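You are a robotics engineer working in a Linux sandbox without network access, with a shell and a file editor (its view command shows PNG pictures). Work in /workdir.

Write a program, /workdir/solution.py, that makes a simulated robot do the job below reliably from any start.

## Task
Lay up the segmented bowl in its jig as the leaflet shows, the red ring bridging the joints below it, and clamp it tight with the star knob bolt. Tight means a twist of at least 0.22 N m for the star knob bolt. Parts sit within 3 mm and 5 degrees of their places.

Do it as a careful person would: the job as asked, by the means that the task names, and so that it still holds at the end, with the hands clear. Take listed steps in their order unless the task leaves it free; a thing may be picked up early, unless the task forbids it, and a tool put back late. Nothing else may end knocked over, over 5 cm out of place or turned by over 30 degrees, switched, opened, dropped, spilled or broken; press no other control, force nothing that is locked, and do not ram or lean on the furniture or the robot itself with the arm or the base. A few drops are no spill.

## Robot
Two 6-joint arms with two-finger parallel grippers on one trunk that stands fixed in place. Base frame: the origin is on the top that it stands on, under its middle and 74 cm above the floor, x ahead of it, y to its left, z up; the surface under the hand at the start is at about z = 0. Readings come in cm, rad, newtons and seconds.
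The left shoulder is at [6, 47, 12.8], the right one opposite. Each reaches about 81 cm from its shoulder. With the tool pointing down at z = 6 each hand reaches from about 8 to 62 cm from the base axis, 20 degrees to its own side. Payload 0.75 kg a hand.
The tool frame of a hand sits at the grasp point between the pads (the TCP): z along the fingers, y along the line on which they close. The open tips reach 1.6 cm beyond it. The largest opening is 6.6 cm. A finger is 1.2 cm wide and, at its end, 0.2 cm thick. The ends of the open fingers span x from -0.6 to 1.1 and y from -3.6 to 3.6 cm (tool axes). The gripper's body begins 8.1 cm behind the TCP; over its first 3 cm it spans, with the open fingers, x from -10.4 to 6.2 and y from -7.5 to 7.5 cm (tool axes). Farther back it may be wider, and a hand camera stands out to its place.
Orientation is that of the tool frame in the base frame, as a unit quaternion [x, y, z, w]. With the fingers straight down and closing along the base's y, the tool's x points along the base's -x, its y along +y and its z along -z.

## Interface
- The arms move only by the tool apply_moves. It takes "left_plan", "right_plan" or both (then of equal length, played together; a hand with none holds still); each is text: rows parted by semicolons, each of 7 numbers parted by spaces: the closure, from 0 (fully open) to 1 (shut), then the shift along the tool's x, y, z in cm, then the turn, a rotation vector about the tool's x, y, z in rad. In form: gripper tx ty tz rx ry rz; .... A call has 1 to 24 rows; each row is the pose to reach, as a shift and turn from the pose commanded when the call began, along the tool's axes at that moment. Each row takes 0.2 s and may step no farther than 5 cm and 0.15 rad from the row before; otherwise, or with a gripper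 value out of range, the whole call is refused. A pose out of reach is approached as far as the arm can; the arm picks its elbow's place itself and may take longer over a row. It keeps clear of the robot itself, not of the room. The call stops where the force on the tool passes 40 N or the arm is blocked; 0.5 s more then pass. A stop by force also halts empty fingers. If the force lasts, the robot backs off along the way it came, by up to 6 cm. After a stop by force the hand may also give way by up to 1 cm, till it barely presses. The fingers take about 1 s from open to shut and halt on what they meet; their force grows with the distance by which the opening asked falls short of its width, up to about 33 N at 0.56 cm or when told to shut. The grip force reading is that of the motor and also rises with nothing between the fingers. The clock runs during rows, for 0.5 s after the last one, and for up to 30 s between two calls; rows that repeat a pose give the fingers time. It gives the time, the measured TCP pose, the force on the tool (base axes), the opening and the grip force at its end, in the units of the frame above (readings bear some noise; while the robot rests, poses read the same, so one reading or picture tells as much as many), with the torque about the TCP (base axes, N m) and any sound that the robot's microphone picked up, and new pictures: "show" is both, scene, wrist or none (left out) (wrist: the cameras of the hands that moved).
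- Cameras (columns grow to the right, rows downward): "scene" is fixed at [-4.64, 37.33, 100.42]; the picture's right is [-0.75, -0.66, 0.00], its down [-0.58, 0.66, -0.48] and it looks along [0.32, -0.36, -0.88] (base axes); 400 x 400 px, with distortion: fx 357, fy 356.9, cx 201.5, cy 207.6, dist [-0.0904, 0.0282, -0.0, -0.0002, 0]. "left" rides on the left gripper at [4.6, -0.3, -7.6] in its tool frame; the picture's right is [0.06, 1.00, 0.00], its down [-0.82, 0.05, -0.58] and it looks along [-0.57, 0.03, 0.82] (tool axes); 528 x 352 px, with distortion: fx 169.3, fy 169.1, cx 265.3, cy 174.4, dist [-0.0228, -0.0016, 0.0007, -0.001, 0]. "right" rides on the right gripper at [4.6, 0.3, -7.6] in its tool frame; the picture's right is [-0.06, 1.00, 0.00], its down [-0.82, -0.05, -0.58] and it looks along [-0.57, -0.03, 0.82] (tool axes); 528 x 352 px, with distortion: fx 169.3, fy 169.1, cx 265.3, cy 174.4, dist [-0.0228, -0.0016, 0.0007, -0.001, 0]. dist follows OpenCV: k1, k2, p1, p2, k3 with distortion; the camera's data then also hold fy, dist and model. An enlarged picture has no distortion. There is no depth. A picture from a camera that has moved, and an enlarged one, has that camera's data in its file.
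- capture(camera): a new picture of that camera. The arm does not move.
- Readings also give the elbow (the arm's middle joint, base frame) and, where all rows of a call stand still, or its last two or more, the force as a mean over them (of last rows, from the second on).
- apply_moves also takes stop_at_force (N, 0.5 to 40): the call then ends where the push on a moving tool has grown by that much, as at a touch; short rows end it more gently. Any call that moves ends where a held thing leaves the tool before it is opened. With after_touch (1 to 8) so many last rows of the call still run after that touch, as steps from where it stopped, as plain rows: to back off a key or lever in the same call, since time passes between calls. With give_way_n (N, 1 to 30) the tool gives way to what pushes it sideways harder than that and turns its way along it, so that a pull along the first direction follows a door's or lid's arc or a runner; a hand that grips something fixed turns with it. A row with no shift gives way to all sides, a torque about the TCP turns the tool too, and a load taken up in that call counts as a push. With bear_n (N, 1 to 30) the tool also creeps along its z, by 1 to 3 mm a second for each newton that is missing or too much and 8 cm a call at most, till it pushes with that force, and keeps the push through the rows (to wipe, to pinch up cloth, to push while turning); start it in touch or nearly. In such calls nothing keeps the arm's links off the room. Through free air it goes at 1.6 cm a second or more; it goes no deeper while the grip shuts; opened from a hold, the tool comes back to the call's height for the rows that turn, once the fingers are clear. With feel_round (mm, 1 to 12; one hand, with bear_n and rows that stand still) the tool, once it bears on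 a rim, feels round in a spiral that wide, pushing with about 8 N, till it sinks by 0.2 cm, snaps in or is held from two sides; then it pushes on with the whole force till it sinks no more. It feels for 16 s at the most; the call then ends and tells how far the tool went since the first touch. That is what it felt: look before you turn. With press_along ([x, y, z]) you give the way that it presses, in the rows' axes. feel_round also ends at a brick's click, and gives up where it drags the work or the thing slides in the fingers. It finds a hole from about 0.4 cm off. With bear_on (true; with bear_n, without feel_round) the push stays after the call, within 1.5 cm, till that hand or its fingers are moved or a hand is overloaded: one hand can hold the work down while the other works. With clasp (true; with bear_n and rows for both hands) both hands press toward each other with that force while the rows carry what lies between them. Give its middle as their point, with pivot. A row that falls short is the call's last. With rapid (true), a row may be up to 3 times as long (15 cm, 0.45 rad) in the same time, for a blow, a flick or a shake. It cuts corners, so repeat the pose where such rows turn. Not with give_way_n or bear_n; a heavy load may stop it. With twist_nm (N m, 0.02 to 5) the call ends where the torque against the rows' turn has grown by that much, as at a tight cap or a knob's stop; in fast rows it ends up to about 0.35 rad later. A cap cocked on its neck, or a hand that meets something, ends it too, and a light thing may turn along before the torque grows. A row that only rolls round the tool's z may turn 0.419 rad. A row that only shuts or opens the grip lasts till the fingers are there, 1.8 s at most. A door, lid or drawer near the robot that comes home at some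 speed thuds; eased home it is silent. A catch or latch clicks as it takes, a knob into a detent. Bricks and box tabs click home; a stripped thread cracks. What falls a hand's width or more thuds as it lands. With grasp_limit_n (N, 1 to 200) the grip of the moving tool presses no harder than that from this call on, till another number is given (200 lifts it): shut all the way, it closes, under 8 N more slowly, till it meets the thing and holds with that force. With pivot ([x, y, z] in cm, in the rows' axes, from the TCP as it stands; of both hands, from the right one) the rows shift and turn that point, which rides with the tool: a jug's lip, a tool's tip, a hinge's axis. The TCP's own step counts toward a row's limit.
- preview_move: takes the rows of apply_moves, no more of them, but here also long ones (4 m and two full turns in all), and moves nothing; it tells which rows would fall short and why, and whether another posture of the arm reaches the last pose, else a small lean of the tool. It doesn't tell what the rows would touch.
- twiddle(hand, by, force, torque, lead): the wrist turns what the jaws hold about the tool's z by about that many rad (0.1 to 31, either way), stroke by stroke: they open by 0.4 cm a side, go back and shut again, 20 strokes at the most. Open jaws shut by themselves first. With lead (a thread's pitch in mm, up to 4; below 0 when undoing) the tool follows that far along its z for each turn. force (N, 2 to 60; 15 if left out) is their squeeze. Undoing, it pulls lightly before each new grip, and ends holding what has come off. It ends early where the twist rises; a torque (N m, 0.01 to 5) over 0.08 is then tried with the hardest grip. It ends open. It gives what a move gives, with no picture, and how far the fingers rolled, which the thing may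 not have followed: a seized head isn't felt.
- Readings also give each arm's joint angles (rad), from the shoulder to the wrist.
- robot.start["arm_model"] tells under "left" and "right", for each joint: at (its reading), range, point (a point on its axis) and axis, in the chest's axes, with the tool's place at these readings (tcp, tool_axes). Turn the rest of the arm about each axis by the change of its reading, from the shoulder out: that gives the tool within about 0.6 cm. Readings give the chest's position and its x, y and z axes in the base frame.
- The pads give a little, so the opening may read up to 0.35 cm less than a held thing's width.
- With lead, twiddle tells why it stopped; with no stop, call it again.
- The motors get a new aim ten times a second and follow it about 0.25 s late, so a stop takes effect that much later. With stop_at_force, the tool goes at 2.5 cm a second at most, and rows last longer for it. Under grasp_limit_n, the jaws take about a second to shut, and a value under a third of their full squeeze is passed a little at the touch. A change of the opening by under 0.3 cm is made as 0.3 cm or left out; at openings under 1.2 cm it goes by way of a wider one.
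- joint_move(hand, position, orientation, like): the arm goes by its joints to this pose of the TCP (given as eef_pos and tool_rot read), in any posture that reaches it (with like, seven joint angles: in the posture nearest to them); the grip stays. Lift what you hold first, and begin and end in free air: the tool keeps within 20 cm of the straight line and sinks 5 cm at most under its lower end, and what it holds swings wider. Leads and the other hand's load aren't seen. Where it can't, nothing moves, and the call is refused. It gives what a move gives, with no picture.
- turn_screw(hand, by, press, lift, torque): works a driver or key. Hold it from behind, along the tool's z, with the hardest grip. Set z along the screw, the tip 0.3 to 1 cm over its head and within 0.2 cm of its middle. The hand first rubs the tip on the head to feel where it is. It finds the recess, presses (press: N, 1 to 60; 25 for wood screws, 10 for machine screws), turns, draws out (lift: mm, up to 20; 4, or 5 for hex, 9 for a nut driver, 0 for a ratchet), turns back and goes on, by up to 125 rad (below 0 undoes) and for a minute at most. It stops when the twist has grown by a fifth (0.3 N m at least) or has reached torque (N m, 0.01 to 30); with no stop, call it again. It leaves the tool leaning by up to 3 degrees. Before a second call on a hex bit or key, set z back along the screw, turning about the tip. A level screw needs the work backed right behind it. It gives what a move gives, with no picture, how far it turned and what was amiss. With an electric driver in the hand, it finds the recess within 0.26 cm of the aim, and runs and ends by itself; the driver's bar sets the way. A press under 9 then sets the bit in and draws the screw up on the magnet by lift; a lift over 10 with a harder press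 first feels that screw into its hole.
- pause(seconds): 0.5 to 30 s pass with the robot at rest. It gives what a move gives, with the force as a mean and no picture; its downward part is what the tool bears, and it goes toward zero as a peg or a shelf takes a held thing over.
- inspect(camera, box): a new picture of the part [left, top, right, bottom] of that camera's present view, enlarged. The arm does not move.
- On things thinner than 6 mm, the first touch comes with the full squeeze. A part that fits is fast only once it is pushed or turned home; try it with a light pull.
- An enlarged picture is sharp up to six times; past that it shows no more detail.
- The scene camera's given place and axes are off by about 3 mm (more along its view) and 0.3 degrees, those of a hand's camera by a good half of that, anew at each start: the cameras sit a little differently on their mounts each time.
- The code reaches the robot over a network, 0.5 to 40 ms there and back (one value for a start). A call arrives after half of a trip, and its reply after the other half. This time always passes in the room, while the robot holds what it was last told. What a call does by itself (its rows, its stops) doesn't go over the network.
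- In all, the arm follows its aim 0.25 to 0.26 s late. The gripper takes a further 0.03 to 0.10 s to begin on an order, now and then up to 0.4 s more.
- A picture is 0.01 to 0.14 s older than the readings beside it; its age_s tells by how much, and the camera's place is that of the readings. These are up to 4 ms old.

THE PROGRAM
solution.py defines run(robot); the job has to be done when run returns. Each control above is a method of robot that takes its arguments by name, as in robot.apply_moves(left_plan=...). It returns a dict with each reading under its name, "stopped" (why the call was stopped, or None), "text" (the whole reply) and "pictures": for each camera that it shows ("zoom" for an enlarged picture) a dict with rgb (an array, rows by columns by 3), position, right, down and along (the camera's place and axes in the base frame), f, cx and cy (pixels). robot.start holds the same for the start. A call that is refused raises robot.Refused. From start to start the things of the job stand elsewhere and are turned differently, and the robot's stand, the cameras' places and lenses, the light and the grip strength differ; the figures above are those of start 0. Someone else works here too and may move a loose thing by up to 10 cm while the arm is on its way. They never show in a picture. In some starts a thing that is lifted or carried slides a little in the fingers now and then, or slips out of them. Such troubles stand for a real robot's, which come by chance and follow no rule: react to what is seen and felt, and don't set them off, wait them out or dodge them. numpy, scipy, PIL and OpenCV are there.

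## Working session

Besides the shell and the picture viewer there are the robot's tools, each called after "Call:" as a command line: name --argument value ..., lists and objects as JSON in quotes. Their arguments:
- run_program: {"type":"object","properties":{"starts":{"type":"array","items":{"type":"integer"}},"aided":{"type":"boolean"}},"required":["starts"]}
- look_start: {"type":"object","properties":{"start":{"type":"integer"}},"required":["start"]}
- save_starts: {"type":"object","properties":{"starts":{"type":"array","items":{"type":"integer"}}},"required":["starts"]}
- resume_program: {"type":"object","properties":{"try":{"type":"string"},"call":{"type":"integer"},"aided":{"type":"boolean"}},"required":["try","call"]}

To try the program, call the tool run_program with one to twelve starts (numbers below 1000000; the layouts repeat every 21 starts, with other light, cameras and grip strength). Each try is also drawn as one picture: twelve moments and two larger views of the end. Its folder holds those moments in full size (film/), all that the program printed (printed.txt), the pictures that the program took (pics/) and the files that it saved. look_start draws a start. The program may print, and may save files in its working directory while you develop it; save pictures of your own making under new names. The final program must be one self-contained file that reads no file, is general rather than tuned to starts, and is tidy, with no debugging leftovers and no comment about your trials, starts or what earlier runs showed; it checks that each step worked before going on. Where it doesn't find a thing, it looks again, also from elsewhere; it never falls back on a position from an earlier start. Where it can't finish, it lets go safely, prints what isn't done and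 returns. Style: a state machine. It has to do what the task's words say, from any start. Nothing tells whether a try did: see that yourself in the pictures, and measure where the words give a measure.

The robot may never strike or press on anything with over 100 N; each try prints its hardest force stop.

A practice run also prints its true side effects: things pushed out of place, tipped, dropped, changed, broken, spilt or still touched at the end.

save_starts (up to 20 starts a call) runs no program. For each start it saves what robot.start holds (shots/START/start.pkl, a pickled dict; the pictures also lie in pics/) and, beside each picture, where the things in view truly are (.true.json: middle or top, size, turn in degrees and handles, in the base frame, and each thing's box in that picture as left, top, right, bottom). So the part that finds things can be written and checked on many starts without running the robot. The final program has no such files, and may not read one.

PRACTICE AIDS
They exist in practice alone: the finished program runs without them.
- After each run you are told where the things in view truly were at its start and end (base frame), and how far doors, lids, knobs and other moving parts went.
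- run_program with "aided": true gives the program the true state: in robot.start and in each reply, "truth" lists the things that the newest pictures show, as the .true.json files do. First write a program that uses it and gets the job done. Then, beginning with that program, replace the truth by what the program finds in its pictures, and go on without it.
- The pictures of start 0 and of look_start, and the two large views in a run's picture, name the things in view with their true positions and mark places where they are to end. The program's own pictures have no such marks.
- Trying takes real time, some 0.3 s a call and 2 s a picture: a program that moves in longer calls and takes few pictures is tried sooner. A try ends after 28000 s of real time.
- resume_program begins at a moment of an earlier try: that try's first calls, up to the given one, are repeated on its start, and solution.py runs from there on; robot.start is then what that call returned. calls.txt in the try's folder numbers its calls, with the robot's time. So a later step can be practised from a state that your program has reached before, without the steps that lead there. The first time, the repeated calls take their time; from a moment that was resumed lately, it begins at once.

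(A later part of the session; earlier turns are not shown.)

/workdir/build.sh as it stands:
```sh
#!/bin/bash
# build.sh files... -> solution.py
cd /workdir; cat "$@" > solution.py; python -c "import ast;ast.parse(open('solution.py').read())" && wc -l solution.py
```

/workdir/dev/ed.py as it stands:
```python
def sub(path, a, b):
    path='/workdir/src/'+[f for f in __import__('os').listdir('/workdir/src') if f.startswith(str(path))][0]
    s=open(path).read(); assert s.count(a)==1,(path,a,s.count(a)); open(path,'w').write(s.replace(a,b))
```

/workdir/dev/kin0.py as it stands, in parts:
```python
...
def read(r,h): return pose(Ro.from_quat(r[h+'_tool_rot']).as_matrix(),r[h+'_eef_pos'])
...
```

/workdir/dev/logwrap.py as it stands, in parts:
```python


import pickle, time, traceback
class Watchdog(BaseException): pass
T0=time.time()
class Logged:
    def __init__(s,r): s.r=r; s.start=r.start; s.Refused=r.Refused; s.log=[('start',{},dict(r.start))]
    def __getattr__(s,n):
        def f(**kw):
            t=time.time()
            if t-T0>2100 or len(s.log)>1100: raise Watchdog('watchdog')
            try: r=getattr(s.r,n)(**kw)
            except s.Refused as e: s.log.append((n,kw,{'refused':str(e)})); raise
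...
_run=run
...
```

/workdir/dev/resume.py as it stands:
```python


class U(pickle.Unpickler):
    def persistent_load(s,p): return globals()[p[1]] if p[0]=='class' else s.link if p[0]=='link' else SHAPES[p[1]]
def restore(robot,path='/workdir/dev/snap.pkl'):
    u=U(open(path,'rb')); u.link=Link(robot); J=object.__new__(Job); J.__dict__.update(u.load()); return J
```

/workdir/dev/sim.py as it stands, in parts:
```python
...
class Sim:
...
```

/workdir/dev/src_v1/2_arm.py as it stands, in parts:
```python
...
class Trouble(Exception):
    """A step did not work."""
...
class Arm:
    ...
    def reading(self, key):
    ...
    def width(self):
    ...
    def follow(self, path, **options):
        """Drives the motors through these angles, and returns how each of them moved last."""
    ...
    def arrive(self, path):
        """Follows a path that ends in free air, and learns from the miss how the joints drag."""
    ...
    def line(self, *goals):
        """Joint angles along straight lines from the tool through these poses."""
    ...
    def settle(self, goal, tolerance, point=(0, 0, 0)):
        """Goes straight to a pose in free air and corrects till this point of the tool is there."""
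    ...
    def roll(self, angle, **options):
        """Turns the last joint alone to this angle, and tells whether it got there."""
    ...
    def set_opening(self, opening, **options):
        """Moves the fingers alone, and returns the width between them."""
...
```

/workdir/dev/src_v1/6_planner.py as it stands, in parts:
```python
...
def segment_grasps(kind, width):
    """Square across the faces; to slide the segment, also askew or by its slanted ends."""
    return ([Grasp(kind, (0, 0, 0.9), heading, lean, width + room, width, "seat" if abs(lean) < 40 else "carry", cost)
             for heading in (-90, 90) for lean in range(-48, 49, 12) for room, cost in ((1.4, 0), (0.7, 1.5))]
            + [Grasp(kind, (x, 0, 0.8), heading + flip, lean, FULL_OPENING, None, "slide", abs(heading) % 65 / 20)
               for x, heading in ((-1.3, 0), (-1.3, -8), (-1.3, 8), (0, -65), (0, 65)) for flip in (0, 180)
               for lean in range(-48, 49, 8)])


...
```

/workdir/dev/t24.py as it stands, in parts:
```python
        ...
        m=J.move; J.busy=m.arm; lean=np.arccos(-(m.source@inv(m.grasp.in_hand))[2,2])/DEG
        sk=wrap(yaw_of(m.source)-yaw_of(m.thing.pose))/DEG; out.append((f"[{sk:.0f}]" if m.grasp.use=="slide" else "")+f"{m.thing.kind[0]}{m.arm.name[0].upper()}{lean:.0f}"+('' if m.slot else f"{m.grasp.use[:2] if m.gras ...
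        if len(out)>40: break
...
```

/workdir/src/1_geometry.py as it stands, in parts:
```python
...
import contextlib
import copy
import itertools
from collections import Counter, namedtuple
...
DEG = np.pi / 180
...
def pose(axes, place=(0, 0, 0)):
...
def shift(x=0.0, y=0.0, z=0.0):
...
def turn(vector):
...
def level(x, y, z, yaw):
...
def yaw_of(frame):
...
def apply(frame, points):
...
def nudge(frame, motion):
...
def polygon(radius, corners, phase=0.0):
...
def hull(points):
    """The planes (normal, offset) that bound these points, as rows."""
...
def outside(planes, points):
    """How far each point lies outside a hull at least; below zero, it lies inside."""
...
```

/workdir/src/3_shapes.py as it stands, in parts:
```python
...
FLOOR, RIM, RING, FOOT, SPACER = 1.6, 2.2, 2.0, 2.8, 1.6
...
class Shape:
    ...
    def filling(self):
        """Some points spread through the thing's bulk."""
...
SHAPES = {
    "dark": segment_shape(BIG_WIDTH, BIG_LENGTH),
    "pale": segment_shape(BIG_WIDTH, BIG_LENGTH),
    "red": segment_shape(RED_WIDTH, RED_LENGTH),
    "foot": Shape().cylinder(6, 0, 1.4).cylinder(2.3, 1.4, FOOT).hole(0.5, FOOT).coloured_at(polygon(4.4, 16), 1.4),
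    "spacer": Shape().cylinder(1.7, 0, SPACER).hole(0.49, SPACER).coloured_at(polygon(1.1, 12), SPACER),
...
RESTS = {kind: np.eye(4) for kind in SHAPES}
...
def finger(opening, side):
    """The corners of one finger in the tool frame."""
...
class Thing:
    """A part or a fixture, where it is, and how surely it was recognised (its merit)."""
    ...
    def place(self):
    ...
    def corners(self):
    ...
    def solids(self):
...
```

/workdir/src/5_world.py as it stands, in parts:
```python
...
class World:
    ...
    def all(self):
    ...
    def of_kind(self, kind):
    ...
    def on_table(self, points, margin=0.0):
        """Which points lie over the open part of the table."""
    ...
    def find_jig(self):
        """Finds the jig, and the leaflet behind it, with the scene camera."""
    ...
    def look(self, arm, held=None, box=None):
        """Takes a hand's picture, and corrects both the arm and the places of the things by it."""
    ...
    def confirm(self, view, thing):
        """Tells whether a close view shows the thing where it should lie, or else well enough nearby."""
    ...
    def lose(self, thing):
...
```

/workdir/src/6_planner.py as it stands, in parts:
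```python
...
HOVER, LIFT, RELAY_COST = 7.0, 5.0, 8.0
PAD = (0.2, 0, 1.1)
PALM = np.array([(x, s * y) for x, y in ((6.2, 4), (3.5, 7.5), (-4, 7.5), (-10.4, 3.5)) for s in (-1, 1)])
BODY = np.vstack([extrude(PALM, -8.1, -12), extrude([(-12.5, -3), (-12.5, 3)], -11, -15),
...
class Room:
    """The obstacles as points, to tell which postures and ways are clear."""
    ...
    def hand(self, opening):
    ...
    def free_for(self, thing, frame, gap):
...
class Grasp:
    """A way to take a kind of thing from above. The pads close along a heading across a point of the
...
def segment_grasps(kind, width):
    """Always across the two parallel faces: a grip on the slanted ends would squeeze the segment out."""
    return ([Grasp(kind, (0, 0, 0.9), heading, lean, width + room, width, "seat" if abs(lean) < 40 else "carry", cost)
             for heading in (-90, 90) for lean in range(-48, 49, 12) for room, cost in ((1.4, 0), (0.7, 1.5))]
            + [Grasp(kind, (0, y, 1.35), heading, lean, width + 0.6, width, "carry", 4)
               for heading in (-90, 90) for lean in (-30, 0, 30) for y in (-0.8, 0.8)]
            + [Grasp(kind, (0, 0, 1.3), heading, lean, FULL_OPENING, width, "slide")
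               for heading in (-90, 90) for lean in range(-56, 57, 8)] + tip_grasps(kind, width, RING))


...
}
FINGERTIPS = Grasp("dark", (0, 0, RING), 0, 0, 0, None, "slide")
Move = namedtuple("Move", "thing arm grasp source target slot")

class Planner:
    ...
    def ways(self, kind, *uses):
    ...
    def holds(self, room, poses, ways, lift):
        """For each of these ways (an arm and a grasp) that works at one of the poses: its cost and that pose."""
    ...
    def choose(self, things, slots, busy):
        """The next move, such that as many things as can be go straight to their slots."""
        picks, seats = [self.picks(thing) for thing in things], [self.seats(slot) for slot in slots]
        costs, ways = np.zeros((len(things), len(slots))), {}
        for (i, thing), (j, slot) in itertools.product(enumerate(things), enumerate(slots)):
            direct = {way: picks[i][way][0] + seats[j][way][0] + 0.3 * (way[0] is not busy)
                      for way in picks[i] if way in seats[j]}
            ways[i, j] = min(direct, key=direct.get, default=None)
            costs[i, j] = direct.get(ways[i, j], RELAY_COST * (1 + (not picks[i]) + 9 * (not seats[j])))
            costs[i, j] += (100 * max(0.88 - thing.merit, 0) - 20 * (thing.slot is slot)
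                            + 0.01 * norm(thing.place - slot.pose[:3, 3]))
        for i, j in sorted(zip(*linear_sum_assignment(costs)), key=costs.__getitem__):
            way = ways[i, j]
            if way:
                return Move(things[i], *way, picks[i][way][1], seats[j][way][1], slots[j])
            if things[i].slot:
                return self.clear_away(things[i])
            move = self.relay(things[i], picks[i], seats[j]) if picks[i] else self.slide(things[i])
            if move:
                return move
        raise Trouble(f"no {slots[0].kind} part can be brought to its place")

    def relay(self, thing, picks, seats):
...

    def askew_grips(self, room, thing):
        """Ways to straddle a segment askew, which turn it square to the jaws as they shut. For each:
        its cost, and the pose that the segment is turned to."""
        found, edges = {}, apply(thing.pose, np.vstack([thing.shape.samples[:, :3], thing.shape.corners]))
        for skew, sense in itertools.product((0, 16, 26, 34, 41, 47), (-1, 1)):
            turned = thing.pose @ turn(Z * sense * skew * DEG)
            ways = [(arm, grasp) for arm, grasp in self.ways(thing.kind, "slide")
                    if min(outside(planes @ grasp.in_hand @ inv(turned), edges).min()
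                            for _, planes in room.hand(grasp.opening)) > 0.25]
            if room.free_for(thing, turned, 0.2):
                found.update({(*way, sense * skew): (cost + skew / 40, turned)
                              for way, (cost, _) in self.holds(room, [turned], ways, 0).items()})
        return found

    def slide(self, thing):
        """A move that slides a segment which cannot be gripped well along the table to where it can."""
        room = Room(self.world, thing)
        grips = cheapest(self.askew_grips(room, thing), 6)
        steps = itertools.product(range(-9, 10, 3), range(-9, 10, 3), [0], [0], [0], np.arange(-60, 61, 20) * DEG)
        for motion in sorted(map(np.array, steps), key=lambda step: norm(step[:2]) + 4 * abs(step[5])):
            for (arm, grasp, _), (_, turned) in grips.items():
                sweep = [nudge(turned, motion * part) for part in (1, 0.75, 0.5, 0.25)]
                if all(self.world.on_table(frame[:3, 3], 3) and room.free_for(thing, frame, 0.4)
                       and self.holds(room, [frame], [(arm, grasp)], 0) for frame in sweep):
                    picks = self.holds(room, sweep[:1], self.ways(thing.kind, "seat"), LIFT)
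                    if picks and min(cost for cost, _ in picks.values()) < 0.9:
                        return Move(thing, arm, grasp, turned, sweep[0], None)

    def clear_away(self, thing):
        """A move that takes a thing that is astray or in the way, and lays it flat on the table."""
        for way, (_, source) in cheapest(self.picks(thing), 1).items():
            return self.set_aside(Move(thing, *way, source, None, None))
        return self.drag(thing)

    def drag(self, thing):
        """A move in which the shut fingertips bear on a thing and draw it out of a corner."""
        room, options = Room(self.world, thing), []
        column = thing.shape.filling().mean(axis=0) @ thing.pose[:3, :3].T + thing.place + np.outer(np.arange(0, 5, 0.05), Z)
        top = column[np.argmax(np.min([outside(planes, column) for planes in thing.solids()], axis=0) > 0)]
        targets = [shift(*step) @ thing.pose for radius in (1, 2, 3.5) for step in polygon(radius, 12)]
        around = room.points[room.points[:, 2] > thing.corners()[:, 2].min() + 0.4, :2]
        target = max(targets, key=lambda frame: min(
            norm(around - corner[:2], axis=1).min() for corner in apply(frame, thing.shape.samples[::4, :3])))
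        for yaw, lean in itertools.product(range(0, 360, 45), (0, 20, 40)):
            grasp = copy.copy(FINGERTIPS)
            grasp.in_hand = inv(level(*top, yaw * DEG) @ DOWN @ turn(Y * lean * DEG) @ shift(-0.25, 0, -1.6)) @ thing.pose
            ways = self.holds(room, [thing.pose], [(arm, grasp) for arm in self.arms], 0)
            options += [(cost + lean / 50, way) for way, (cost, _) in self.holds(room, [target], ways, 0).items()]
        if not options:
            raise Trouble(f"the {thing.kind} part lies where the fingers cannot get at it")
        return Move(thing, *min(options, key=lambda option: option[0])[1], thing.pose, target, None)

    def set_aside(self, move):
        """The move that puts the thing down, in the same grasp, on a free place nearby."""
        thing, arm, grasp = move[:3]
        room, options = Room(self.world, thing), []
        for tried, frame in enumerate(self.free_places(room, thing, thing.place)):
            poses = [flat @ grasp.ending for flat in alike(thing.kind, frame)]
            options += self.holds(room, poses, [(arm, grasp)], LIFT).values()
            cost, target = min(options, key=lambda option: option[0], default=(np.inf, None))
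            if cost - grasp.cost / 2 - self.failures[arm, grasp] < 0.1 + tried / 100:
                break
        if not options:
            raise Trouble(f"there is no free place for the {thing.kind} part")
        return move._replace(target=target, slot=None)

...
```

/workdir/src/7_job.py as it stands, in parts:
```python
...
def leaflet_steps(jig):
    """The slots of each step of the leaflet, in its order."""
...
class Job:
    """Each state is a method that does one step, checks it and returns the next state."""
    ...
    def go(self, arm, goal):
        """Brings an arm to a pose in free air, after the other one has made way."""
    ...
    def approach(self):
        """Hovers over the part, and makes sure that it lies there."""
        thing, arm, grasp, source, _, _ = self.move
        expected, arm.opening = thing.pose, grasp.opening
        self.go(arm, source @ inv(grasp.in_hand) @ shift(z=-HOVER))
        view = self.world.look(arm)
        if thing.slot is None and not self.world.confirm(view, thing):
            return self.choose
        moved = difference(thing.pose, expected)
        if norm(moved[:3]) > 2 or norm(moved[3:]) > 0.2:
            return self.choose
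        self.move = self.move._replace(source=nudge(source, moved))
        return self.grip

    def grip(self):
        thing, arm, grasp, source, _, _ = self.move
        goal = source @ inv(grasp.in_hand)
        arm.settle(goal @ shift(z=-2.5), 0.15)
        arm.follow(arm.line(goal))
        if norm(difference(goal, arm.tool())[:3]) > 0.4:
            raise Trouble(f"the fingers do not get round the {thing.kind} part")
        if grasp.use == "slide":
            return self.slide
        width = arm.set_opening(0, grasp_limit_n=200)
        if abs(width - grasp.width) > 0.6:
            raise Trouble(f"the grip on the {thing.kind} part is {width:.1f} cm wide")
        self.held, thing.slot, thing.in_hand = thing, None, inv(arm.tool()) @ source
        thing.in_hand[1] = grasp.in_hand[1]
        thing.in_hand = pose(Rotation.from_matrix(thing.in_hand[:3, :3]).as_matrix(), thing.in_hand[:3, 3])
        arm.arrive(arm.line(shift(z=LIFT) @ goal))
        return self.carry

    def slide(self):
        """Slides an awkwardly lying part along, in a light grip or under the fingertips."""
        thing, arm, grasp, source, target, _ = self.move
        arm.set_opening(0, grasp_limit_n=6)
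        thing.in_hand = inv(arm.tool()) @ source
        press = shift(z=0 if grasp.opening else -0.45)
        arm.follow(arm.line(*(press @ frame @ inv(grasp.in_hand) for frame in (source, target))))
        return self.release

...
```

```bash
cd /workdir/dev && cat > t39.py <<'E'
from common import *
for kind,w in (('dark',3.4),('red',3.2)):
  for z in (1.3,1.45):
    print(kind,z)
    S=SHAPES[kind]; pts=np.vstack([S.samples[:,:3],S.corners])
    # denser
    top=S.corners[4:]; pts=np.vstack([np.linspace(a,b,60) for a,b in zip(top,np.roll(top,1,0))]); pts=np.vstack([pts-Z*d for d in (0,.2,.4,.6,.8)])
    for lean in (-56,-48,-32,-16,0,16,32,48,56):
        row=[]
        for skew in (26,34,38,41,44,47,50):
            best=[]
            for sense in (-1,1):
                g=Grasp(kind,(0,0,z),90,lean,6.6,w,'slide'); T=g.in_hand@turn(Z*sense*skew*DEG)
                gaps=[outside(hull(finger(6.6,s)),apply(T,pts)).min() for s in (-1,1)]
                best.append(f'{min(gaps):.2f}/{np.mean(gaps):.2f}')
            row.append(' '.join(best))
        print(f'{lean:4d}',' | '.join(row))
E
python t39.py
```

```text
dark 1.3
 -56 0.76/0.80 0.45/0.64 | 0.52/0.61 0.14/0.42 | 0.38/0.52 -0.02/0.32 | 0.29/0.46 -0.12/0.25 | 0.21/0.41 -0.21/0.20 | 0.09/0.34 -0.27/0.16 | 0.01/0.30 -0.33/0.12
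 -48 0.80/0.82 0.60/0.72 | 0.52/0.61 0.31/0.51 | 0.40/0.53 0.15/0.40 | 0.29/0.46 0.03/0.33 | 0.16/0.38 -0.08/0.26 | 0.08/0.34 -0.18/0.21 | -0.03/0.28 -0.25/0.16
 -32 0.84/0.85 0.75/0.80 | 0.59/0.65 0.48/0.59 | 0.43/0.54 0.32/0.49 | 0.33/0.48 0.21/0.42 | 0.19/0.40 0.08/0.34 | 0.08/0.34 -0.05/0.27 | -0.04/0.27 -0.15/0.21
 -16 0.84/0.90 0.84/0.90 | 0.69/0.70 0.55/0.63 | 0.53/0.59 0.40/0.53 | 0.39/0.51 0.28/0.45 | 0.25/0.43 0.15/0.37 | 0.11/0.35 0.01/0.30 | -0.03/0.28 -0.13/0.23
   0 0.87/0.91 0.86/0.90 | 0.66/0.68 0.59/0.65 | 0.49/0.57 0.45/0.55 | 0.34/0.48 0.33/0.48 | 0.20/0.40 0.20/0.40 | 0.05/0.32 0.05/0.32 | -0.09/0.24 -0.09/0.25
  16 0.84/0.87 0.85/0.88 | 0.60/0.65 0.59/0.65 | 0.40/0.53 0.44/0.55 | 0.26/0.44 0.32/0.47 | 0.12/0.36 0.20/0.40 | -0.01/0.29 0.07/0.33 | -0.13/0.23 -0.04/0.27
  32 0.81/0.82 0.75/0.80 | 0.42/0.56 0.51/0.61 | 0.24/0.45 0.38/0.52 | 0.11/0.37 0.26/0.44 | 0.00/0.30 0.13/0.36 | -0.11/0.24 0.05/0.32 | -0.22/0.18 -0.04/0.27
  48 0.52/0.68 0.72/0.78 | 0.14/0.42 0.50/0.60 | -0.03/0.31 0.34/0.50 | -0.15/0.24 0.24/0.43 | -0.23/0.19 0.12/0.36 | -0.28/0.16 0.05/0.32 | -0.31/0.13 -0.04/0.27
  56 0.32/0.58 0.72/0.78 | -0.02/0.34 0.46/0.58 | -0.17/0.24 0.37/0.51 | -0.28/0.17 0.25/0.44 | -0.38/0.11 0.18/0.39 | -0.38/0.10 0.08/0.34 | -0.39/0.10 -0.03/0.27
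dark 1.45
 -56 0.77/0.81 0.55/0.69 | 0.52/0.61 0.25/0.48 | 0.43/0.54 0.09/0.37 | 0.33/0.48 -0.00/0.31 | 0.24/0.42 -0.09/0.25 | 0.17/0.38 -0.17/0.21 | 0.05/0.32 -0.22/0.18
 -48 0.79/0.81 0.68/0.76 | 0.53/0.62 0.41/0.56 | 0.38/0.52 0.26/0.46 | 0.32/0.47 0.14/0.38 | 0.21/0.41 0.03/0.32 | 0.14/0.36 -0.07/0.26 | 0.05/0.32 -0.15/0.21
 -32 0.84/0.85 0.80/0.82 | 0.58/0.64 0.54/0.62 | 0.44/0.55 0.39/0.52 | 0.31/0.47 0.28/0.45 | 0.20/0.40 0.16/0.38 | 0.08/0.34 0.03/0.31 | -0.04/0.27 -0.10/0.24
 -16 0.85/0.91 0.85/0.91 | 0.69/0.70 0.59/0.65 | 0.53/0.59 0.45/0.55 | 0.39/0.51 0.33/0.48 | 0.25/0.43 0.20/0.40 | 0.12/0.35 0.06/0.32 | -0.03/0.28 -0.07/0.26
   0 0.87/0.92 0.88/0.92 | 0.69/0.69 0.60/0.65 | 0.51/0.58 0.45/0.55 | 0.36/0.49 0.33/0.48 | 0.22/0.41 0.21/0.41 | 0.09/0.34 0.07/0.33 | -0.05/0.27 -0.05/0.26
  16 0.84/0.89 0.85/0.89 | 0.64/0.67 0.59/0.65 | 0.45/0.55 0.43/0.54 | 0.32/0.47 0.32/0.47 | 0.18/0.39 0.19/0.39 | 0.05/0.32 0.07/0.33 | -0.09/0.25 -0.04/0.27
  32 0.84/0.85 0.77/0.82 | 0.49/0.60 0.52/0.61 | 0.32/0.49 0.36/0.51 | 0.19/0.41 0.26/0.44 | 0.08/0.34 0.14/0.37 | -0.02/0.29 0.01/0.30 | -0.12/0.23 -0.05/0.27
  48 0.60/0.72 0.74/0.79 | 0.22/0.46 0.47/0.59 | 0.05/0.35 0.38/0.52 | -0.04/0.29 0.27/0.45 | -0.11/0.25 0.21/0.41 | -0.20/0.20 0.09/0.34 | -0.23/0.18 0.02/0.30
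  56 0.41/0.62 0.75/0.80 | 0.07/0.39 0.52/0.61 | -0.09/0.28 0.38/0.52 | -0.19/0.22 0.33/0.48 | -0.25/0.18 0.21/0.41 | -0.29/0.15 0.13/0.36 | -0.31/0.13 0.05/0.32
red 1.3
 -56 0.84/0.97 0.52/0.81 | 0.61/0.80 0.26/0.63 | 0.45/0.71 0.15/0.56 | 0.35/0.65 0.08/0.51 | 0.25/0.59 0.02/0.48 | 0.18/0.56 -0.04/0.45 | 0.08/0.51 -0.08/0.43
 -48 0.86/0.98 0.68/0.89 | 0.61/0.80 0.38/0.69 | 0.47/0.72 0.23/0.60 | 0.36/0.66 0.12/0.53 | 0.24/0.59 0.02/0.48 | 0.12/0.53 -0.04/0.45 | 0.04/0.49 -0.08/0.43
 -32 0.93/1.02 0.84/0.97 | 0.66/0.83 0.56/0.78 | 0.52/0.74 0.41/0.69 | 0.40/0.67 0.29/0.62 | 0.28/0.61 0.16/0.55 | 0.15/0.54 0.03/0.48 | 0.04/0.49 -0.08/0.43
 -16 1.06/1.08 0.93/1.01 | 0.79/0.89 0.64/0.82 | 0.62/0.79 0.48/0.72 | 0.49/0.72 0.36/0.65 | 0.35/0.64 0.23/0.59 | 0.20/0.57 0.10/0.52 | 0.06/0.50 -0.04/0.45
   0 1.04/1.07 0.97/1.03 | 0.76/0.88 0.68/0.84 | 0.59/0.78 0.53/0.75 | 0.44/0.69 0.42/0.68 | 0.29/0.61 0.29/0.61 | 0.14/0.53 0.15/0.54 | -0.00/0.47 -0.00/0.47
  16 0.99/1.04 0.93/1.02 | 0.69/0.85 0.66/0.83 | 0.50/0.73 0.51/0.74 | 0.35/0.65 0.40/0.68 | 0.21/0.58 0.27/0.60 | 0.08/0.51 0.15/0.54 | -0.05/0.44 -0.00/0.47
  32 0.90/1.00 0.84/0.97 | 0.54/0.77 0.59/0.80 | 0.36/0.66 0.43/0.70 | 0.24/0.59 0.35/0.65 | 0.12/0.53 0.23/0.58 | 0.00/0.47 0.10/0.52 | -0.08/0.43 -0.00/0.47
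  48 0.64/0.87 0.80/0.95 | 0.32/0.66 0.55/0.77 | 0.17/0.57 0.42/0.69 | 0.08/0.51 0.31/0.63 | 0.02/0.48 0.19/0.57 | -0.04/0.45 0.12/0.52 | -0.08/0.43 -0.00/0.47
  56 0.52/0.81 0.79/0.94 | 0.26/0.63 0.55/0.77 | 0.15/0.56 0.41/0.69 | 0.08/0.51 0.34/0.64 | 0.02/0.48 0.23/0.59 | -0.04/0.45 0.13/0.53 | -0.08/0.43 0.05/0.49
red 1.45
 -56 0.86/0.98 0.62/0.86 | 0.61/0.80 0.34/0.67 | 0.47/0.72 0.20/0.58 | 0.40/0.68 0.10/0.53 | 0.31/0.62 0.02/0.48 | 0.20/0.57 -0.04/0.45 | 0.12/0.53 -0.08/0.43
 -48 0.88/0.99 0.75/0.93 | 0.61/0.81 0.48/0.74 | 0.46/0.71 0.34/0.65 | 0.35/0.65 0.22/0.58 | 0.29/0.61 0.11/0.52 | 0.19/0.56 0.00/0.47 | 0.10/0.52 -0.08/0.43
 -32 0.94/1.02 0.89/0.99 | 0.67/0.84 0.62/0.81 | 0.53/0.75 0.47/0.72 | 0.40/0.67 0.36/0.65 | 0.28/0.61 0.24/0.59 | 0.16/0.55 0.11/0.52 | 0.02/0.48 -0.02/0.46
 -16 1.06/1.08 0.94/1.02 | 0.78/0.89 0.67/0.83 | 0.63/0.80 0.53/0.75 | 0.48/0.72 0.41/0.68 | 0.35/0.64 0.28/0.61 | 0.21/0.57 0.15/0.54 | 0.06/0.50 0.01/0.47
   0 1.06/1.08 0.97/1.03 | 0.78/0.89 0.70/0.85 | 0.61/0.79 0.54/0.75 | 0.46/0.70 0.42/0.68 | 0.31/0.63 0.31/0.62 | 0.18/0.55 0.16/0.55 | 0.03/0.48 0.02/0.48
  16 1.02/1.06 0.93/1.01 | 0.74/0.87 0.66/0.83 | 0.54/0.75 0.52/0.74 | 0.40/0.67 0.40/0.67 | 0.26/0.60 0.27/0.61 | 0.13/0.53 0.15/0.54 | -0.00/0.47 0.00/0.47
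  32 0.96/1.03 0.85/0.98 | 0.60/0.80 0.59/0.79 | 0.43/0.70 0.44/0.70 | 0.30/0.62 0.32/0.63 | 0.18/0.56 0.23/0.59 | 0.07/0.50 0.10/0.52 | -0.04/0.45 -0.00/0.47
  48 0.72/0.91 0.82/0.96 | 0.40/0.70 0.55/0.77 | 0.25/0.61 0.41/0.69 | 0.15/0.55 0.35/0.65 | 0.05/0.49 0.24/0.59 | -0.04/0.45 0.17/0.55 | -0.08/0.43 0.08/0.51
  56 0.56/0.83 0.81/0.95 | 0.27/0.63 0.58/0.79 | 0.15/0.56 0.47/0.72 | 0.08/0.51 0.36/0.65 | 0.02/0.48 0.29/0.61 | -0.04/0.45 0.19/0.56 | -0.08/0.43 0.08/0.51
```

```bash
cd /workdir/dev && python - <<'E'
s=open('/workdir/src/6_planner.py').read()
a=s.index('    def askew_grips(self'); b=s.index('    def clear_away(self')
s=s[:a]+'''    def askew_grips(self, room, thing):
        """Ways to straddle a segment askew, so that the jaws turn it square as they shut, the cheapest
        first. With each goes the pose that the segment is turned to."""
        edges = apply(thing.pose, np.vstack([thing.shape.samples[:, :3], thing.shape.corners]))
        faces, found = np.vstack([edges - Z * depth for depth in (0, 0.35, 0.7)]), []
        for (arm, grasp), skew in itertools.product(self.ways(thing.kind, "slide"), SKEWS):
            turned = thing.pose @ turn(Z * skew * DEG)
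            tool = turned @ inv(grasp.in_hand)
            low, high = (outside(planes @ inv(tool), faces).min() for _, planes in room.hand(grasp.opening)[:2])
            turned = shift(*tool[:3, 1] * (low - high) / 2) @ turned
            if low + high > 0.75 and room.free_for(thing, turned, 0.2):
                found += [(cost + 0.6 / (low + high) + abs(skew) / 60, arm, grasp, turned)
                          for cost, _ in self.holds(room, [turned], [(arm, grasp)], 0).values()]
        return [grip[1:] for grip in sorted(found, key=lambda grip: grip[0])]

    def slide(self, thing):
        """A move that slides a segment which cannot be gripped well along the table to where it can."""
        room = Room(self.world, thing)
        steps = itertools.product(range(-9, 10, 3), range(-9, 10, 3), [0], [0], [0], np.arange(-60, 61, 20) * DEG)
        motions = sorted(map(np.array, steps), key=lambda step: norm(step[:2]) + 4 * abs(step[5]))
        for (arm, grasp, turned), motion in itertools.product(self.askew_grips(room, thing)[:5], motions):
            sweep = [nudge(turned, motion * part) for part in (1, 0.75, 0.5, 0.25)]
            if all(self.world.on_table(frame[:3, 3], 3) and room.free_for(thing, frame, 0.4)
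                   and self.holds(room, [frame], [(arm, grasp)], 0) for frame in sweep):
                picks = self.holds(room, sweep[:1], self.ways(thing.kind, "seat"), LIFT)
                if picks and min(cost for cost, _ in picks.values()) < 0.5:
                    return Move(thing, arm, grasp, turned, sweep[0], None)

'''+s[b:]
s=s.replace('''PAD = (0.2, 0, 1.1)
''','''SKEWS = (0, -14, 14, -25, 25, -33, 33, -39, 39, -44, 44, -49, 49)
PAD = (0.2, 0, 1.1)
''')
open('/workdir/src/6_planner.py','w').write(s)
E
(for s in "1 2 3 4 5 7 8" "11 12 13 14 15 16 19"; do timeout 550 python t24.py $s & done; wait) 2>&1 | sort -n | cut -c1-260
```

```text
1 [32. -8.] 10 dR0 dR0 dL0 dL24 pR0 pR0 pL12 pL12 rL0 rL12 rR12 rR12 rR0 rR24 rL24 [39]rR32sl*8,-31>8,-32 rR24
2 [31. -6.] 8 dR0 dR24 dR24 [-33]dL32sl*6,23>6,23 dL24 pL0 pR0 pR0 pR24 rR0 rR12 rR12 rR0 rR12 rL0 rR0 rR12
3 [31. -6.] 7 dL0 dL12 dR12 dR12 pR0 pR12 pR12 pL12 rL0 rL12 rL12 rR12 rR0 rR0 rL24 [49]rR56sl*8,-33>10,-30 rR12
4 [27. -3.] 12 dR0 dR12 dR0 dL12 pL0 pL0 pR12 [39]pR40sl*7,-32>7,-31 pR24*7,-31>17,-15 pR0 rR0 rL0 rL0 rL12 rL36 rR36 [49]rL24sl*10,8>11,8 rL24 [-39]rR32sl*7,-23>7,-23 rR24*7,-23>26,-18 rR0
5 [32. -8.] 9 dR12 dR12 dR12 [-39]dR24sl*7,-26>7,-26 dR24 pR0 pR12 pL0 pL12 rL12 rL0 rR12 rR0 rR12 rR12 rR0 rL12
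7 [27.  3.] 12 dR0 dR12 dL12 [39]dL48sl*3,18>3,17 dL36*3,17>20,18 dL0 pL0 pL12 pR12 [25]pR24sl*7,-24>7,-24 pR24 rR12 rR12 rL0 rL0 rL0 rR12 rR24 [-39]rL16sl*11,7>14,7 rL12
8 [32. -7.] 10 dR0 dR0 dR0 dL0 pL0 pR0 pR0 pL12 rL0 rL0 rL0 rR0 rR12 rR12 [-25]rR8sl*14,-12>14,-12 rR12 [14]rL24sl*13,11>13,11 rL12
11 [32.  3.] 9 dR0 dR0 dL0 dL12 pR0 pR0 pL12 pL12 rL0 rL0 rL24 rR0 rR12 rL12 [-39]rR32sl*21,-44>20,-43 rR24 ? fL0
12 [33. -3.] 9 dR0 dR12 dL0 dL12 pL0 pL0 pR0 pR0 rR0 rR12 rR12 rL0 rL0 rL12 rR12 [-33]rL32sl*12,-5>12,-5 rR24
13 [31.  3.] 9 dR0 dL0 dL0 [14]dR16sl*8,-27>8,-27 dR12 pR12 pR12 pL12 pR24 rR0 rR0 rR0 rL0 rL12 rL0 rR12 [14]rL16sl*48,1>48,4 rL12*48,4>32,18 rL0
14 [32. -7.] 7 dL0 dL0 dR36 [25]dR32sl*48,-15>48,-15 dR12 pR0 pR12 pL12 pL12 rL0 rR0 rR12 rR0 rR12 rR12 rL24 rL36
15 [32. -7.] 10 dL0 dR0 dR12 dR12 pR0 pL0 pR24 [25]pL16sl*59,21>59,21 pL24*59,21>26,6 pL12 rL0 rR0 rR12 rR0 rR0 rR24 rL12 rL12
16 [31. -7.] 10 dR0 dR0 dL0 dL12 pL0 pR12 pR24 [25]pR24sl*20,-50>20,-50 pR24*20,-50>32,-21 pR0 rR0 rR12 rR0 rL0 rL0 rR12 rR0 rL0*29,6>32,9 rL0
19 [32. -7.] 10 dL0 dL12 dR0*44,-5>32,-24 dR0 dR30*56,-35>32,-24 dR0 pR0 pL12 pL12 pR0 rR0 rR12 rR12 rL0 rL0 rL0 rR24 [-25]rL16sl*14,2>14,1 rL24
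```

```bash
cd /workdir/dev && cat > x5.py <<'E'
def _run(robot):
    J=restore(robot); W=J.world; a=J.arms[0]; t=[t for t in W.of_kind('dark') if not t.slot][0]
    def st(n): print(' ',n,J.link.readings['time'],a.tool()[:3,3].round(2),'w',a.width(),a.reading('grip_force'),'F',a.reading('wrist_force'))
    def see(n):
        v=W.look(a); ok=W.confirm(v,t); print(n,ok,t.place.round(2),round(yaw_of(t.pose)/DEG,1))
    def best(grasps):
        room=Room(W,t); h=J.planner.holds(room,[t.pose],[(a,g) for g in grasps],0); return min(h,key=lambda w:h[w][0])[1]
    for press,motion in ((.1,[2,0,0,0,0,0]),(.5,[2,0,0,0,0,0]),(.5,[0,2,0,0,0,0]),(.1,[0,-2,0,0,0,0])):
        g=best([Grasp('dark',(0,0,RING),h,l,0,None,'slide') for h in (0,180) for l in (-40,40)])
        a.opening=0.5; J.go(a,t.pose@inv(g.in_hand)@shift(z=-HOVER)); T=t.pose@inv(g.in_hand)
        a.settle(shift(z=1)@T,.15); a.follow(a.line(shift(z=-press)@T)); st(f'pressed {T[2,3]:.2f}')
        T2=nudge(t.pose,np.array(motion,float))@inv(g.in_hand); a.follow(a.line(shift(z=-press)@T2)); st('dragged')
        a.opening=6; a.arrive(a.line(shift(z=1)@T2,T2@shift(z=-HOVER))); see(f'after {press} {motion}')
E
cd .. && ./build.sh src/*.py dev/logwrap.py dev/resume.py dev/x5.py
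```

```text
1986 solution.py
```

Call:
resume_program --try "021_start28" --call 86

```text
start 28: the program ran to its end; ended at 185 s after 26 calls; force stops 0; side effects: none; picture: runs/024_start28/film.png
truly, at the start (base frame, cm): dark segment middle [3.3, 17.5, 1.0], turned -162.0 degrees; pale segment middle [7.0, -24.0, 1.0], turned -174.0 degrees; dark segment middle [11.0, 26.2, 1.0], turned 80.0 degrees; pale segment middle [26.3, 22.9, 1.0], turned 23.0 degrees; dark segment middle [31.2, -26.0, 1.0], turned -160.0 degrees; pale segment middle [21.4, 39.8, 1.0], turned 19.0 degrees; dark segment middle [41.7, -23.1, 1.0], turned 70.0 degrees; pale segment middle [31.9, -43.8, 1.0], turned -170.0 degrees; red segment middle [22.2, -30.0, 1.0], turned -14.0 degrees; red segment middle [37.0, 15.5, 1.0], turned -55.0 degrees; red segment middle [10.9, 7.0, 1.0], turned -13.0 degrees; red segment middle [40.1, -5.0, 1.0], turned -53.0 degrees; red segment middle [47.1, 35.5, 1.0], turned -78.0 degrees; red segment middle [19.5, -39.6, 1.0], turned -47.0 degrees; red segment middle [10.8, -11.3, 1.0], turned 77.0 degrees; red segment middle [36.9, 23.2, 1.0], turned -89.0 degrees
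truly, at the end (base frame, cm): dark segment middle [6.2, 19.0, 1.0], turned -161.0 degrees; pale segment middle [7.0, -24.0, 1.0], turned -174.0 degrees; dark segment middle [26.5, 9.9, 2.6], turned 90.0 degrees; dark segment middle [33.4, 3.0, 2.6], turned 0.0 degrees; pale segment middle [21.4, 39.8, 1.0], turned 19.0 degrees; dark segment middle [26.5, -3.9, 2.6], turned -90.0 degrees; pale segment middle [31.9, -43.8, 1.0], turned -170.0 degrees; red segment middle [22.2, -30.0, 1.0], turned -14.0 degrees; red segment middle [37.0, 15.5, 1.0], turned -55.0 degrees; red segment middle [10.9, 7.0, 1.0], turned -13.0 degrees; red segment middle [40.1, -5.0, 1.0], turned -53.0 degrees; red segment middle [47.1, 35.5, 1.0], turned -78.0 degrees; red segment middle [19.5, -39.6, 1.0], turned -47.0 degrees; red segment middle [10.8, -11.3, 1.0], turned 77.0 degrees; red segment middle [36.9, 23.2, 1.0], turned -89.0 degrees; bowl foot middle [38.7, 49.1, 1.4], turned 117.0 degrees
  pressed 3.40 150.8 [ 4.68 17.54  3.6 ] w 0.57 0.1 F [2.1, 3.9, 11.3]
  dragged 152.1 [ 6.43 17.36  3.58] w 0.57 0.0 F [-2.9, 2.2, 6.6]
after 0.1 [2, 0, 0, 0, 0, 0] True [ 5.75 17.72  1.  ] -162.0
  pressed 3.40 159.4 [ 6.45 17.87  3.51] w 0.56 0.3 F [2.3, 4.8, 19.7]
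  dragged 160.8 [ 7.71 17.65  3.48] w 0.57 0.2 F [-6.2, 2.5, 13.0]
after 0.5 [2, 0, 0, 0, 0, 0] True [ 7.09 18.19  1.  ] -161.3
  pressed 3.72 172.8 [ 7.54 18.21  3.82] w 0.61 0.5 F [3.1, 6.5, 20.6]
  dragged 174.1 [ 7.73 19.69  3.85] w 0.57 0.0 F [0.1, -6.2, 8.8]
after 0.5 [0, 2, 0, 0, 0, 0] True [ 6.97 19.94  1.  ] -160.6
  pressed 3.72 181.6 [ 7.46 20.06  3.87] w 0.55 0.3 F [2.3, 2.0, 11.4]
  dragged 182.9 [ 7.46 18.1   3.85] w 0.55 0.3 F [-0.7, 4.5, 7.0]
after 0.1 [0, -2, 0, 0, 0, 0] True [ 6.88 18.69  1.  ] -160.9
```

```bash
cd /workdir/dev && python - <<'E'
from ed import sub
s=open('/workdir/src/6_planner.py').read()
a=s.index('    def drag(self'); b=s.index('    def set_aside(self')
s=s[:a]+'''    def drag(self, thing):
        """A move in which the shut fingertips bear on a thing and draw it toward the open."""
        room, options = Room(self.world, thing), []
        around = room.points[room.points[:, 2] > thing.corners()[:, 2].min() + 0.4, :2]
        open_table = [26, np.copysign(24, thing.place[1])]

        def merit(frame):
            gap = min(norm(around - point[:2], axis=1).min() for point in apply(frame, thing.shape.samples[::2, :3]))
            return min(gap, 1.5) - 0.03 * norm(frame[:2, 3] - open_table)

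        target = max((shift(*step) @ thing.pose for radius in (1, 2, 3.5) for step in polygon(radius, 12)), key=merit)
        column = apply(thing.pose, thing.shape.filling().mean(axis=0)) + np.outer(np.arange(0, 5, 0.05), Z)
        top = column[np.argmax(np.min([outside(planes, column) for planes in thing.solids()], axis=0) > 0)]
        for heading, lean in itertools.product(range(0, 360, 20), (0, 16, 32, 48)):
            grasp = Grasp(thing.kind, top + 0.3 * Z, heading, lean, 0, 0, "slide")
            grasp.in_hand = grasp.in_hand @ inv(RESTS[thing.kind]) @ thing.pose
            ways = self.holds(room, [target], [(arm, grasp) for arm in self.arms], 0)
            options += [(cost, way) for way, (cost, _) in self.holds(room, [thing.pose], ways, 0).items()]
        if not options:
            self.world.lose(thing)
            raise Trouble(f"the {thing.kind} part lies where the fingers cannot get at it")
        return Move(thing, *min(options, key=lambda option: option[0])[1], thing.pose, target, None)

'''+s[b:]
open('/workdir/src/6_planner.py','w').write(s)
sub(6,'FINGERTIPS = Grasp("dark", (0, 0, RING), 0, 0, 0, None, "slide")\n','')
sub(1,'import copy\n','')
sub(6,', -44, 44, -49, 49)',', -44, 44)')
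sub(6,'for lean in range(-56, 57, 8)]','for lean in range(-48, 49, 8)]')
sub(6,'''        for i, j in sorted(zip(*linear_sum_assignment(costs)), key=costs.__getitem__):
''','''        pairs = sorted(zip(*linear_sum_assignment(costs)), key=costs.__getitem__)
        for i, j in pairs:
''')
sub(6,'''        raise Trouble(f"no {slots[0].kind} part can be brought to its place")
''','''        return self.drag(things[pairs[0][0]])
''')
sub(7,'''        if norm(moved[:3]) > 2 or norm(moved[3:]) > 0.2:
            return self.choose
        self.move = self.move._replace(source=nudge(source, moved))
        return self.grip
''','''        self.move = self.move._replace(source=nudge(source, moved))
        still_fits = self.planner.holds(Room(self.world, thing), [self.move.source], [(arm, grasp)], 0)
        return self.grip if still_fits and norm(moved[:3]) < 2 and norm(moved[3:]) < 0.2 else self.choose
''')
sub(7,'''        if grasp.use == "slide":
            return self.slide
        width = arm.set_opening(0, grasp_limit_n=200)
        if abs(width - grasp.width) > 0.6:
            raise Trouble(f"the grip on the {thing.kind} part is {width:.1f} cm wide")
''','''        width = arm.set_opening(0, grasp_limit_n=8 if grasp.use == "slide" else 200)
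        if abs(width - grasp.width) > 0.6:
            raise Trouble(f"the grip on the {thing.kind} part is {width:.1f} cm wide")
        if grasp.use == "slide":
            return self.slide
''')
sub(7,'''        arm.set_opening(0, grasp_limit_n=6)
        thing.in_hand = inv(arm.tool()) @ source
        press = shift(z=0 if grasp.opening else -0.45)
''','''        thing.in_hand = inv(arm.tool()) @ source
        press = shift(z=0 if grasp.opening else -0.6)
''')
E
grep -n "copy\." ../src/*.py
sed -i 's/if m.grasp.use=="slide" else "")/.replace("[","[" if m.grasp.opening else "[drag") if m.grasp.use=="slide" else "")/' t24.py
(for s in "1 2 3 4 5 7 8" "11 12 13 14 15 16 19"; do timeout 550 python t24.py $s & done; wait) 2>&1 | sort -n | cut -c1-260
```

```text
1 [32. -8.] 7 dR0 dR0 dL0 dL24 pR0 pR0 pL12 pL12 rL0 rL12 rR12 rR12 rR0 rR24 rL24 [39]rR32sl*8,-31>8,-32 rR24
2 [31. -6.] 9 dR0 dR24 dR24 [-33]dL32sl*6,23>6,23 dL24 pL0 pR0 pR0 pR24 rR0 rR12 rR12 rR0 rR12 rL0 rR0 rR12
3 [31. -6.] 9 dL0 dL12 dR12 dR12 pR0 pR12 pR12 pL12 rL0 rL12 rL12 rR12 rR0 rR0 rL24 [drag0]rR32sl*8,-33>11,-32 [39]rR40sl*11,-32>11,-31 rR24
4 [27. -3.] 15 dR0 dR12 dR0 dL12 pL0 pL0 pR12 [39]pR40sl*7,-32>7,-31 pR24*7,-31>17,-15 pR0 rR0 rL0 rL0 rL12 rL36 rR36 [-44]rL24sl*10,8>14,10 rL12*14,10>38,6 rL0 [-39]rR32sl*7,-23>7,-23 rR24*7,-23>26,-18 rR0
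5 [32. -8.] 8 dR12 dR12 dR12 [-39]dR24sl*7,-26>7,-26 dR24 pR0 pR12 pL0 pL12 rL12 rL0 rR12 rR0 rR12 rR12 rR0 rL12
7 [27.  3.] 12 dR0 dR12 dL12 [39]dL48sl*3,18>3,17 dL36*3,17>20,18 dL0 pL0 pL12 pR12 [25]pR24sl*7,-24>7,-24 pR24 rR12 rR12 rL0 rL0 rL0 rR12 rR24 [-39]rL16sl*11,7>14,7 rL12
8 [32. -7.] 9 dR0 dR0 dR0 dL0 pL0 pR0 pR0 pL12 rL0 rL0 rL0 rR0 rR12 rR12 [-25]rR8sl*14,-12>14,-12 rR12 [14]rL24sl*13,11>13,11 rL12
11 [32.  3.] 8 dR0 dR0 dL0 dL12 pR0 pR0 pL12 pL12 rL0 rL0 rL24 rR0 rR12 rL12 [-39]rR32sl*21,-44>20,-43 rR24 ? fL0
12 [33. -3.] 11 dR0 dR12 dL0 dL12 pL0 pL0 pR0 pR0 rR0 rR12 rR12 rL0 rL0 rL12 rR12 [-33]rL32sl*12,-5>12,-5 rR24
13 [31.  3.] 9 dR0 dL0 dL0 [14]dR16sl*8,-27>8,-27 dR12 pR12 pR12 pL12 pR24 rR0 rR0 rR0 rL0 rL12 rL0 rR12 [14]rL16sl*48,1>48,4 rL12*48,4>32,18 rL0
14 [32. -7.] 7 dL0 dL0 dR36 [25]dR32sl*48,-15>48,-15 dR12 pR0 pR12 pL12 pL12 rL0 rR0 rR12 rR0 rR12 rR12 rL24 rL36
15 [32. -7.] 8 dL0 dR0 dR12 dR12 pR0 pL0 pR24 [25]pL16sl*59,21>59,21 pL24*59,21>26,6 pL12 rL0 rR0 rR12 rR0 rR0 rR24 rL12 rL12
16 [31. -7.] 10 dR0 dR0 dL0 dL12 pL0 pR12 pR24 [25]pR24sl*20,-50>20,-50 pR24*20,-50>32,-21 pR0 rR0 rR12 rR0 rL0 rL0 rR12 rR0 rL0*29,6>32,9 rL0
19 [32. -7.] 10 dL0 dL12 dR0*44,-5>32,-24 dR0 dR30*56,-35>32,-24 dR0 pR0 pL12 pL12 pR0 rR0 rR12 rR12 rL0 rL0 rL0 rR24 [-25]rL16sl*14,2>14,1 rL24
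```

```bash
cd /workdir/dev && cat > t40.py <<'E'
# coverage: a lone red segment anywhere on the table -> moves needed till it is in a slot
from common import *
from sim import Sim
R=Sim(7); J=Job(R); W=J.world; W.find_jig(); rng=np.random.default_rng(int(sys.argv[1])); t0=time.time(); tally=Counter()
while time.time()-t0<float(sys.argv[2]):
    p=np.array([rng.uniform(2,62),rng.uniform(-54,54),0]); kind=rng.choice(['red','dark'])
    if not W.on_table(p,4) or norm(p-W.jig.place)<14.5 or min(norm((p-a.shoulder)[:2]) for a in J.arms)>62: continue
    if 16<p[0]<42 and abs(p[1])<35: continue
    t=Thing(kind,level(*p,rng.uniform(-3.14,3.14))@RESTS[kind]); W.things=[t]; W.lost=[]; slots=leaflet_steps(W.jig)[0 if kind=='dark' else 2][rng.integers(4):][:1]; out=[]; y0=yaw_of(t.pose)/DEG
    try:
        for k in range(7):
            m=J.planner.choose([t],slots,None); out.append('seat' if m.slot else 'drag' if not m.grasp.opening else 'askew' if m.grasp.use=='slide' else 'relay'); t.pose=m.target
            if m.slot: break
    except Trouble as e: out.append('FAIL')
    tally[' '.join(out)]+=1
    if out[-1]!='seat' or len(out)>4: print(kind,p[:2].round(),round(y0),out,t.place[:2].round(),flush=True)
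print(tally)
E
nohup nice python t40.py 1 900 > /tmp/t40.txt 2>&1 &
cd /workdir && ./build.sh src/*.py dev/logwrap.py
```

```text
1969 solution.py
```

Call:
run_program --starts '[49]'

```text
start 49: the program ran to its end; ended at 963 s after 579 calls; force stops 0; side effects: none; picture: runs/025_start49/film.png
truly, at the start (base frame, cm): dark segment middle [3.3, 17.5, 1.0], turned -162.0 degrees; pale segment middle [7.0, -24.0, 1.0], turned -174.0 degrees; dark segment middle [11.0, 26.2, 1.0], turned 80.0 degrees; pale segment middle [26.3, 22.9, 1.0], turned 23.0 degrees; dark segment middle [31.2, -25.9, 1.0], turned -160.0 degrees; pale segment middle [21.4, 39.8, 1.0], turned 19.0 degrees; dark segment middle [41.7, -23.1, 1.0], turned 70.0 degrees; pale segment middle [31.9, -43.8, 1.0], turned -170.0 degrees; red segment middle [22.2, -30.0, 1.0], turned -14.0 degrees; red segment middle [37.0, 15.5, 1.0], turned -55.0 degrees; red segment middle [10.9, 7.0, 1.0], turned -13.0 degrees; red segment middle [40.1, -5.0, 1.0], turned -53.0 degrees; red segment middle [47.1, 35.5, 1.0], turned -78.0 degrees; red segment middle [19.5, -39.6, 1.0], turned -47.0 degrees; red segment middle [10.8, -11.3, 1.0], turned 77.0 degrees; red segment middle [36.9, 23.2, 1.0], turned -89.0 degrees
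truly, at the end (base frame, cm): dark segment middle [3.1, 17.4, 1.0], turned -162.0 degrees; pale segment middle [7.0, -24.0, 1.0], turned -174.0 degrees; dark segment middle [26.5, 9.9, 2.6], turned 90.0 degrees; pale segment middle [26.3, 22.9, 1.0], turned 23.0 degrees; dark segment middle [26.4, -3.9, 2.6], turned -90.0 degrees; pale segment middle [21.4, 39.8, 1.0], turned 19.0 degrees; dark segment middle [33.4, 3.0, 2.6], turned 0.0 degrees; pale segment middle [31.9, -43.8, 1.0], turned -170.0 degrees; red segment middle [22.2, -30.0, 1.0], turned -14.0 degrees; red segment middle [37.0, 15.5, 1.0], turned -55.0 degrees; red segment middle [10.9, 7.0, 1.0], turned -13.0 degrees; red segment middle [40.1, -5.0, 1.0], turned -53.0 degrees; red segment middle [47.1, 35.5, 1.0], turned -78.0 degrees; red segment middle [19.5, -39.6, 1.0], turned -47.0 degrees; red segment middle [10.8, -11.3, 1.0], turned 77.0 degrees; red segment middle [36.9, 23.2, 1.0], turned -89.0 degrees
Not done: 1 dark part(s) not in place.
Not done: 4 pale part(s) not in place.
Not done: 8 red part(s) not in place.
Not done: 1 foot part(s) not in place.
Not done: 1 spacer part(s) not in place.
Not done: 1 bolt part(s) not in place.
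Not done: the bowl is not clamped.
```

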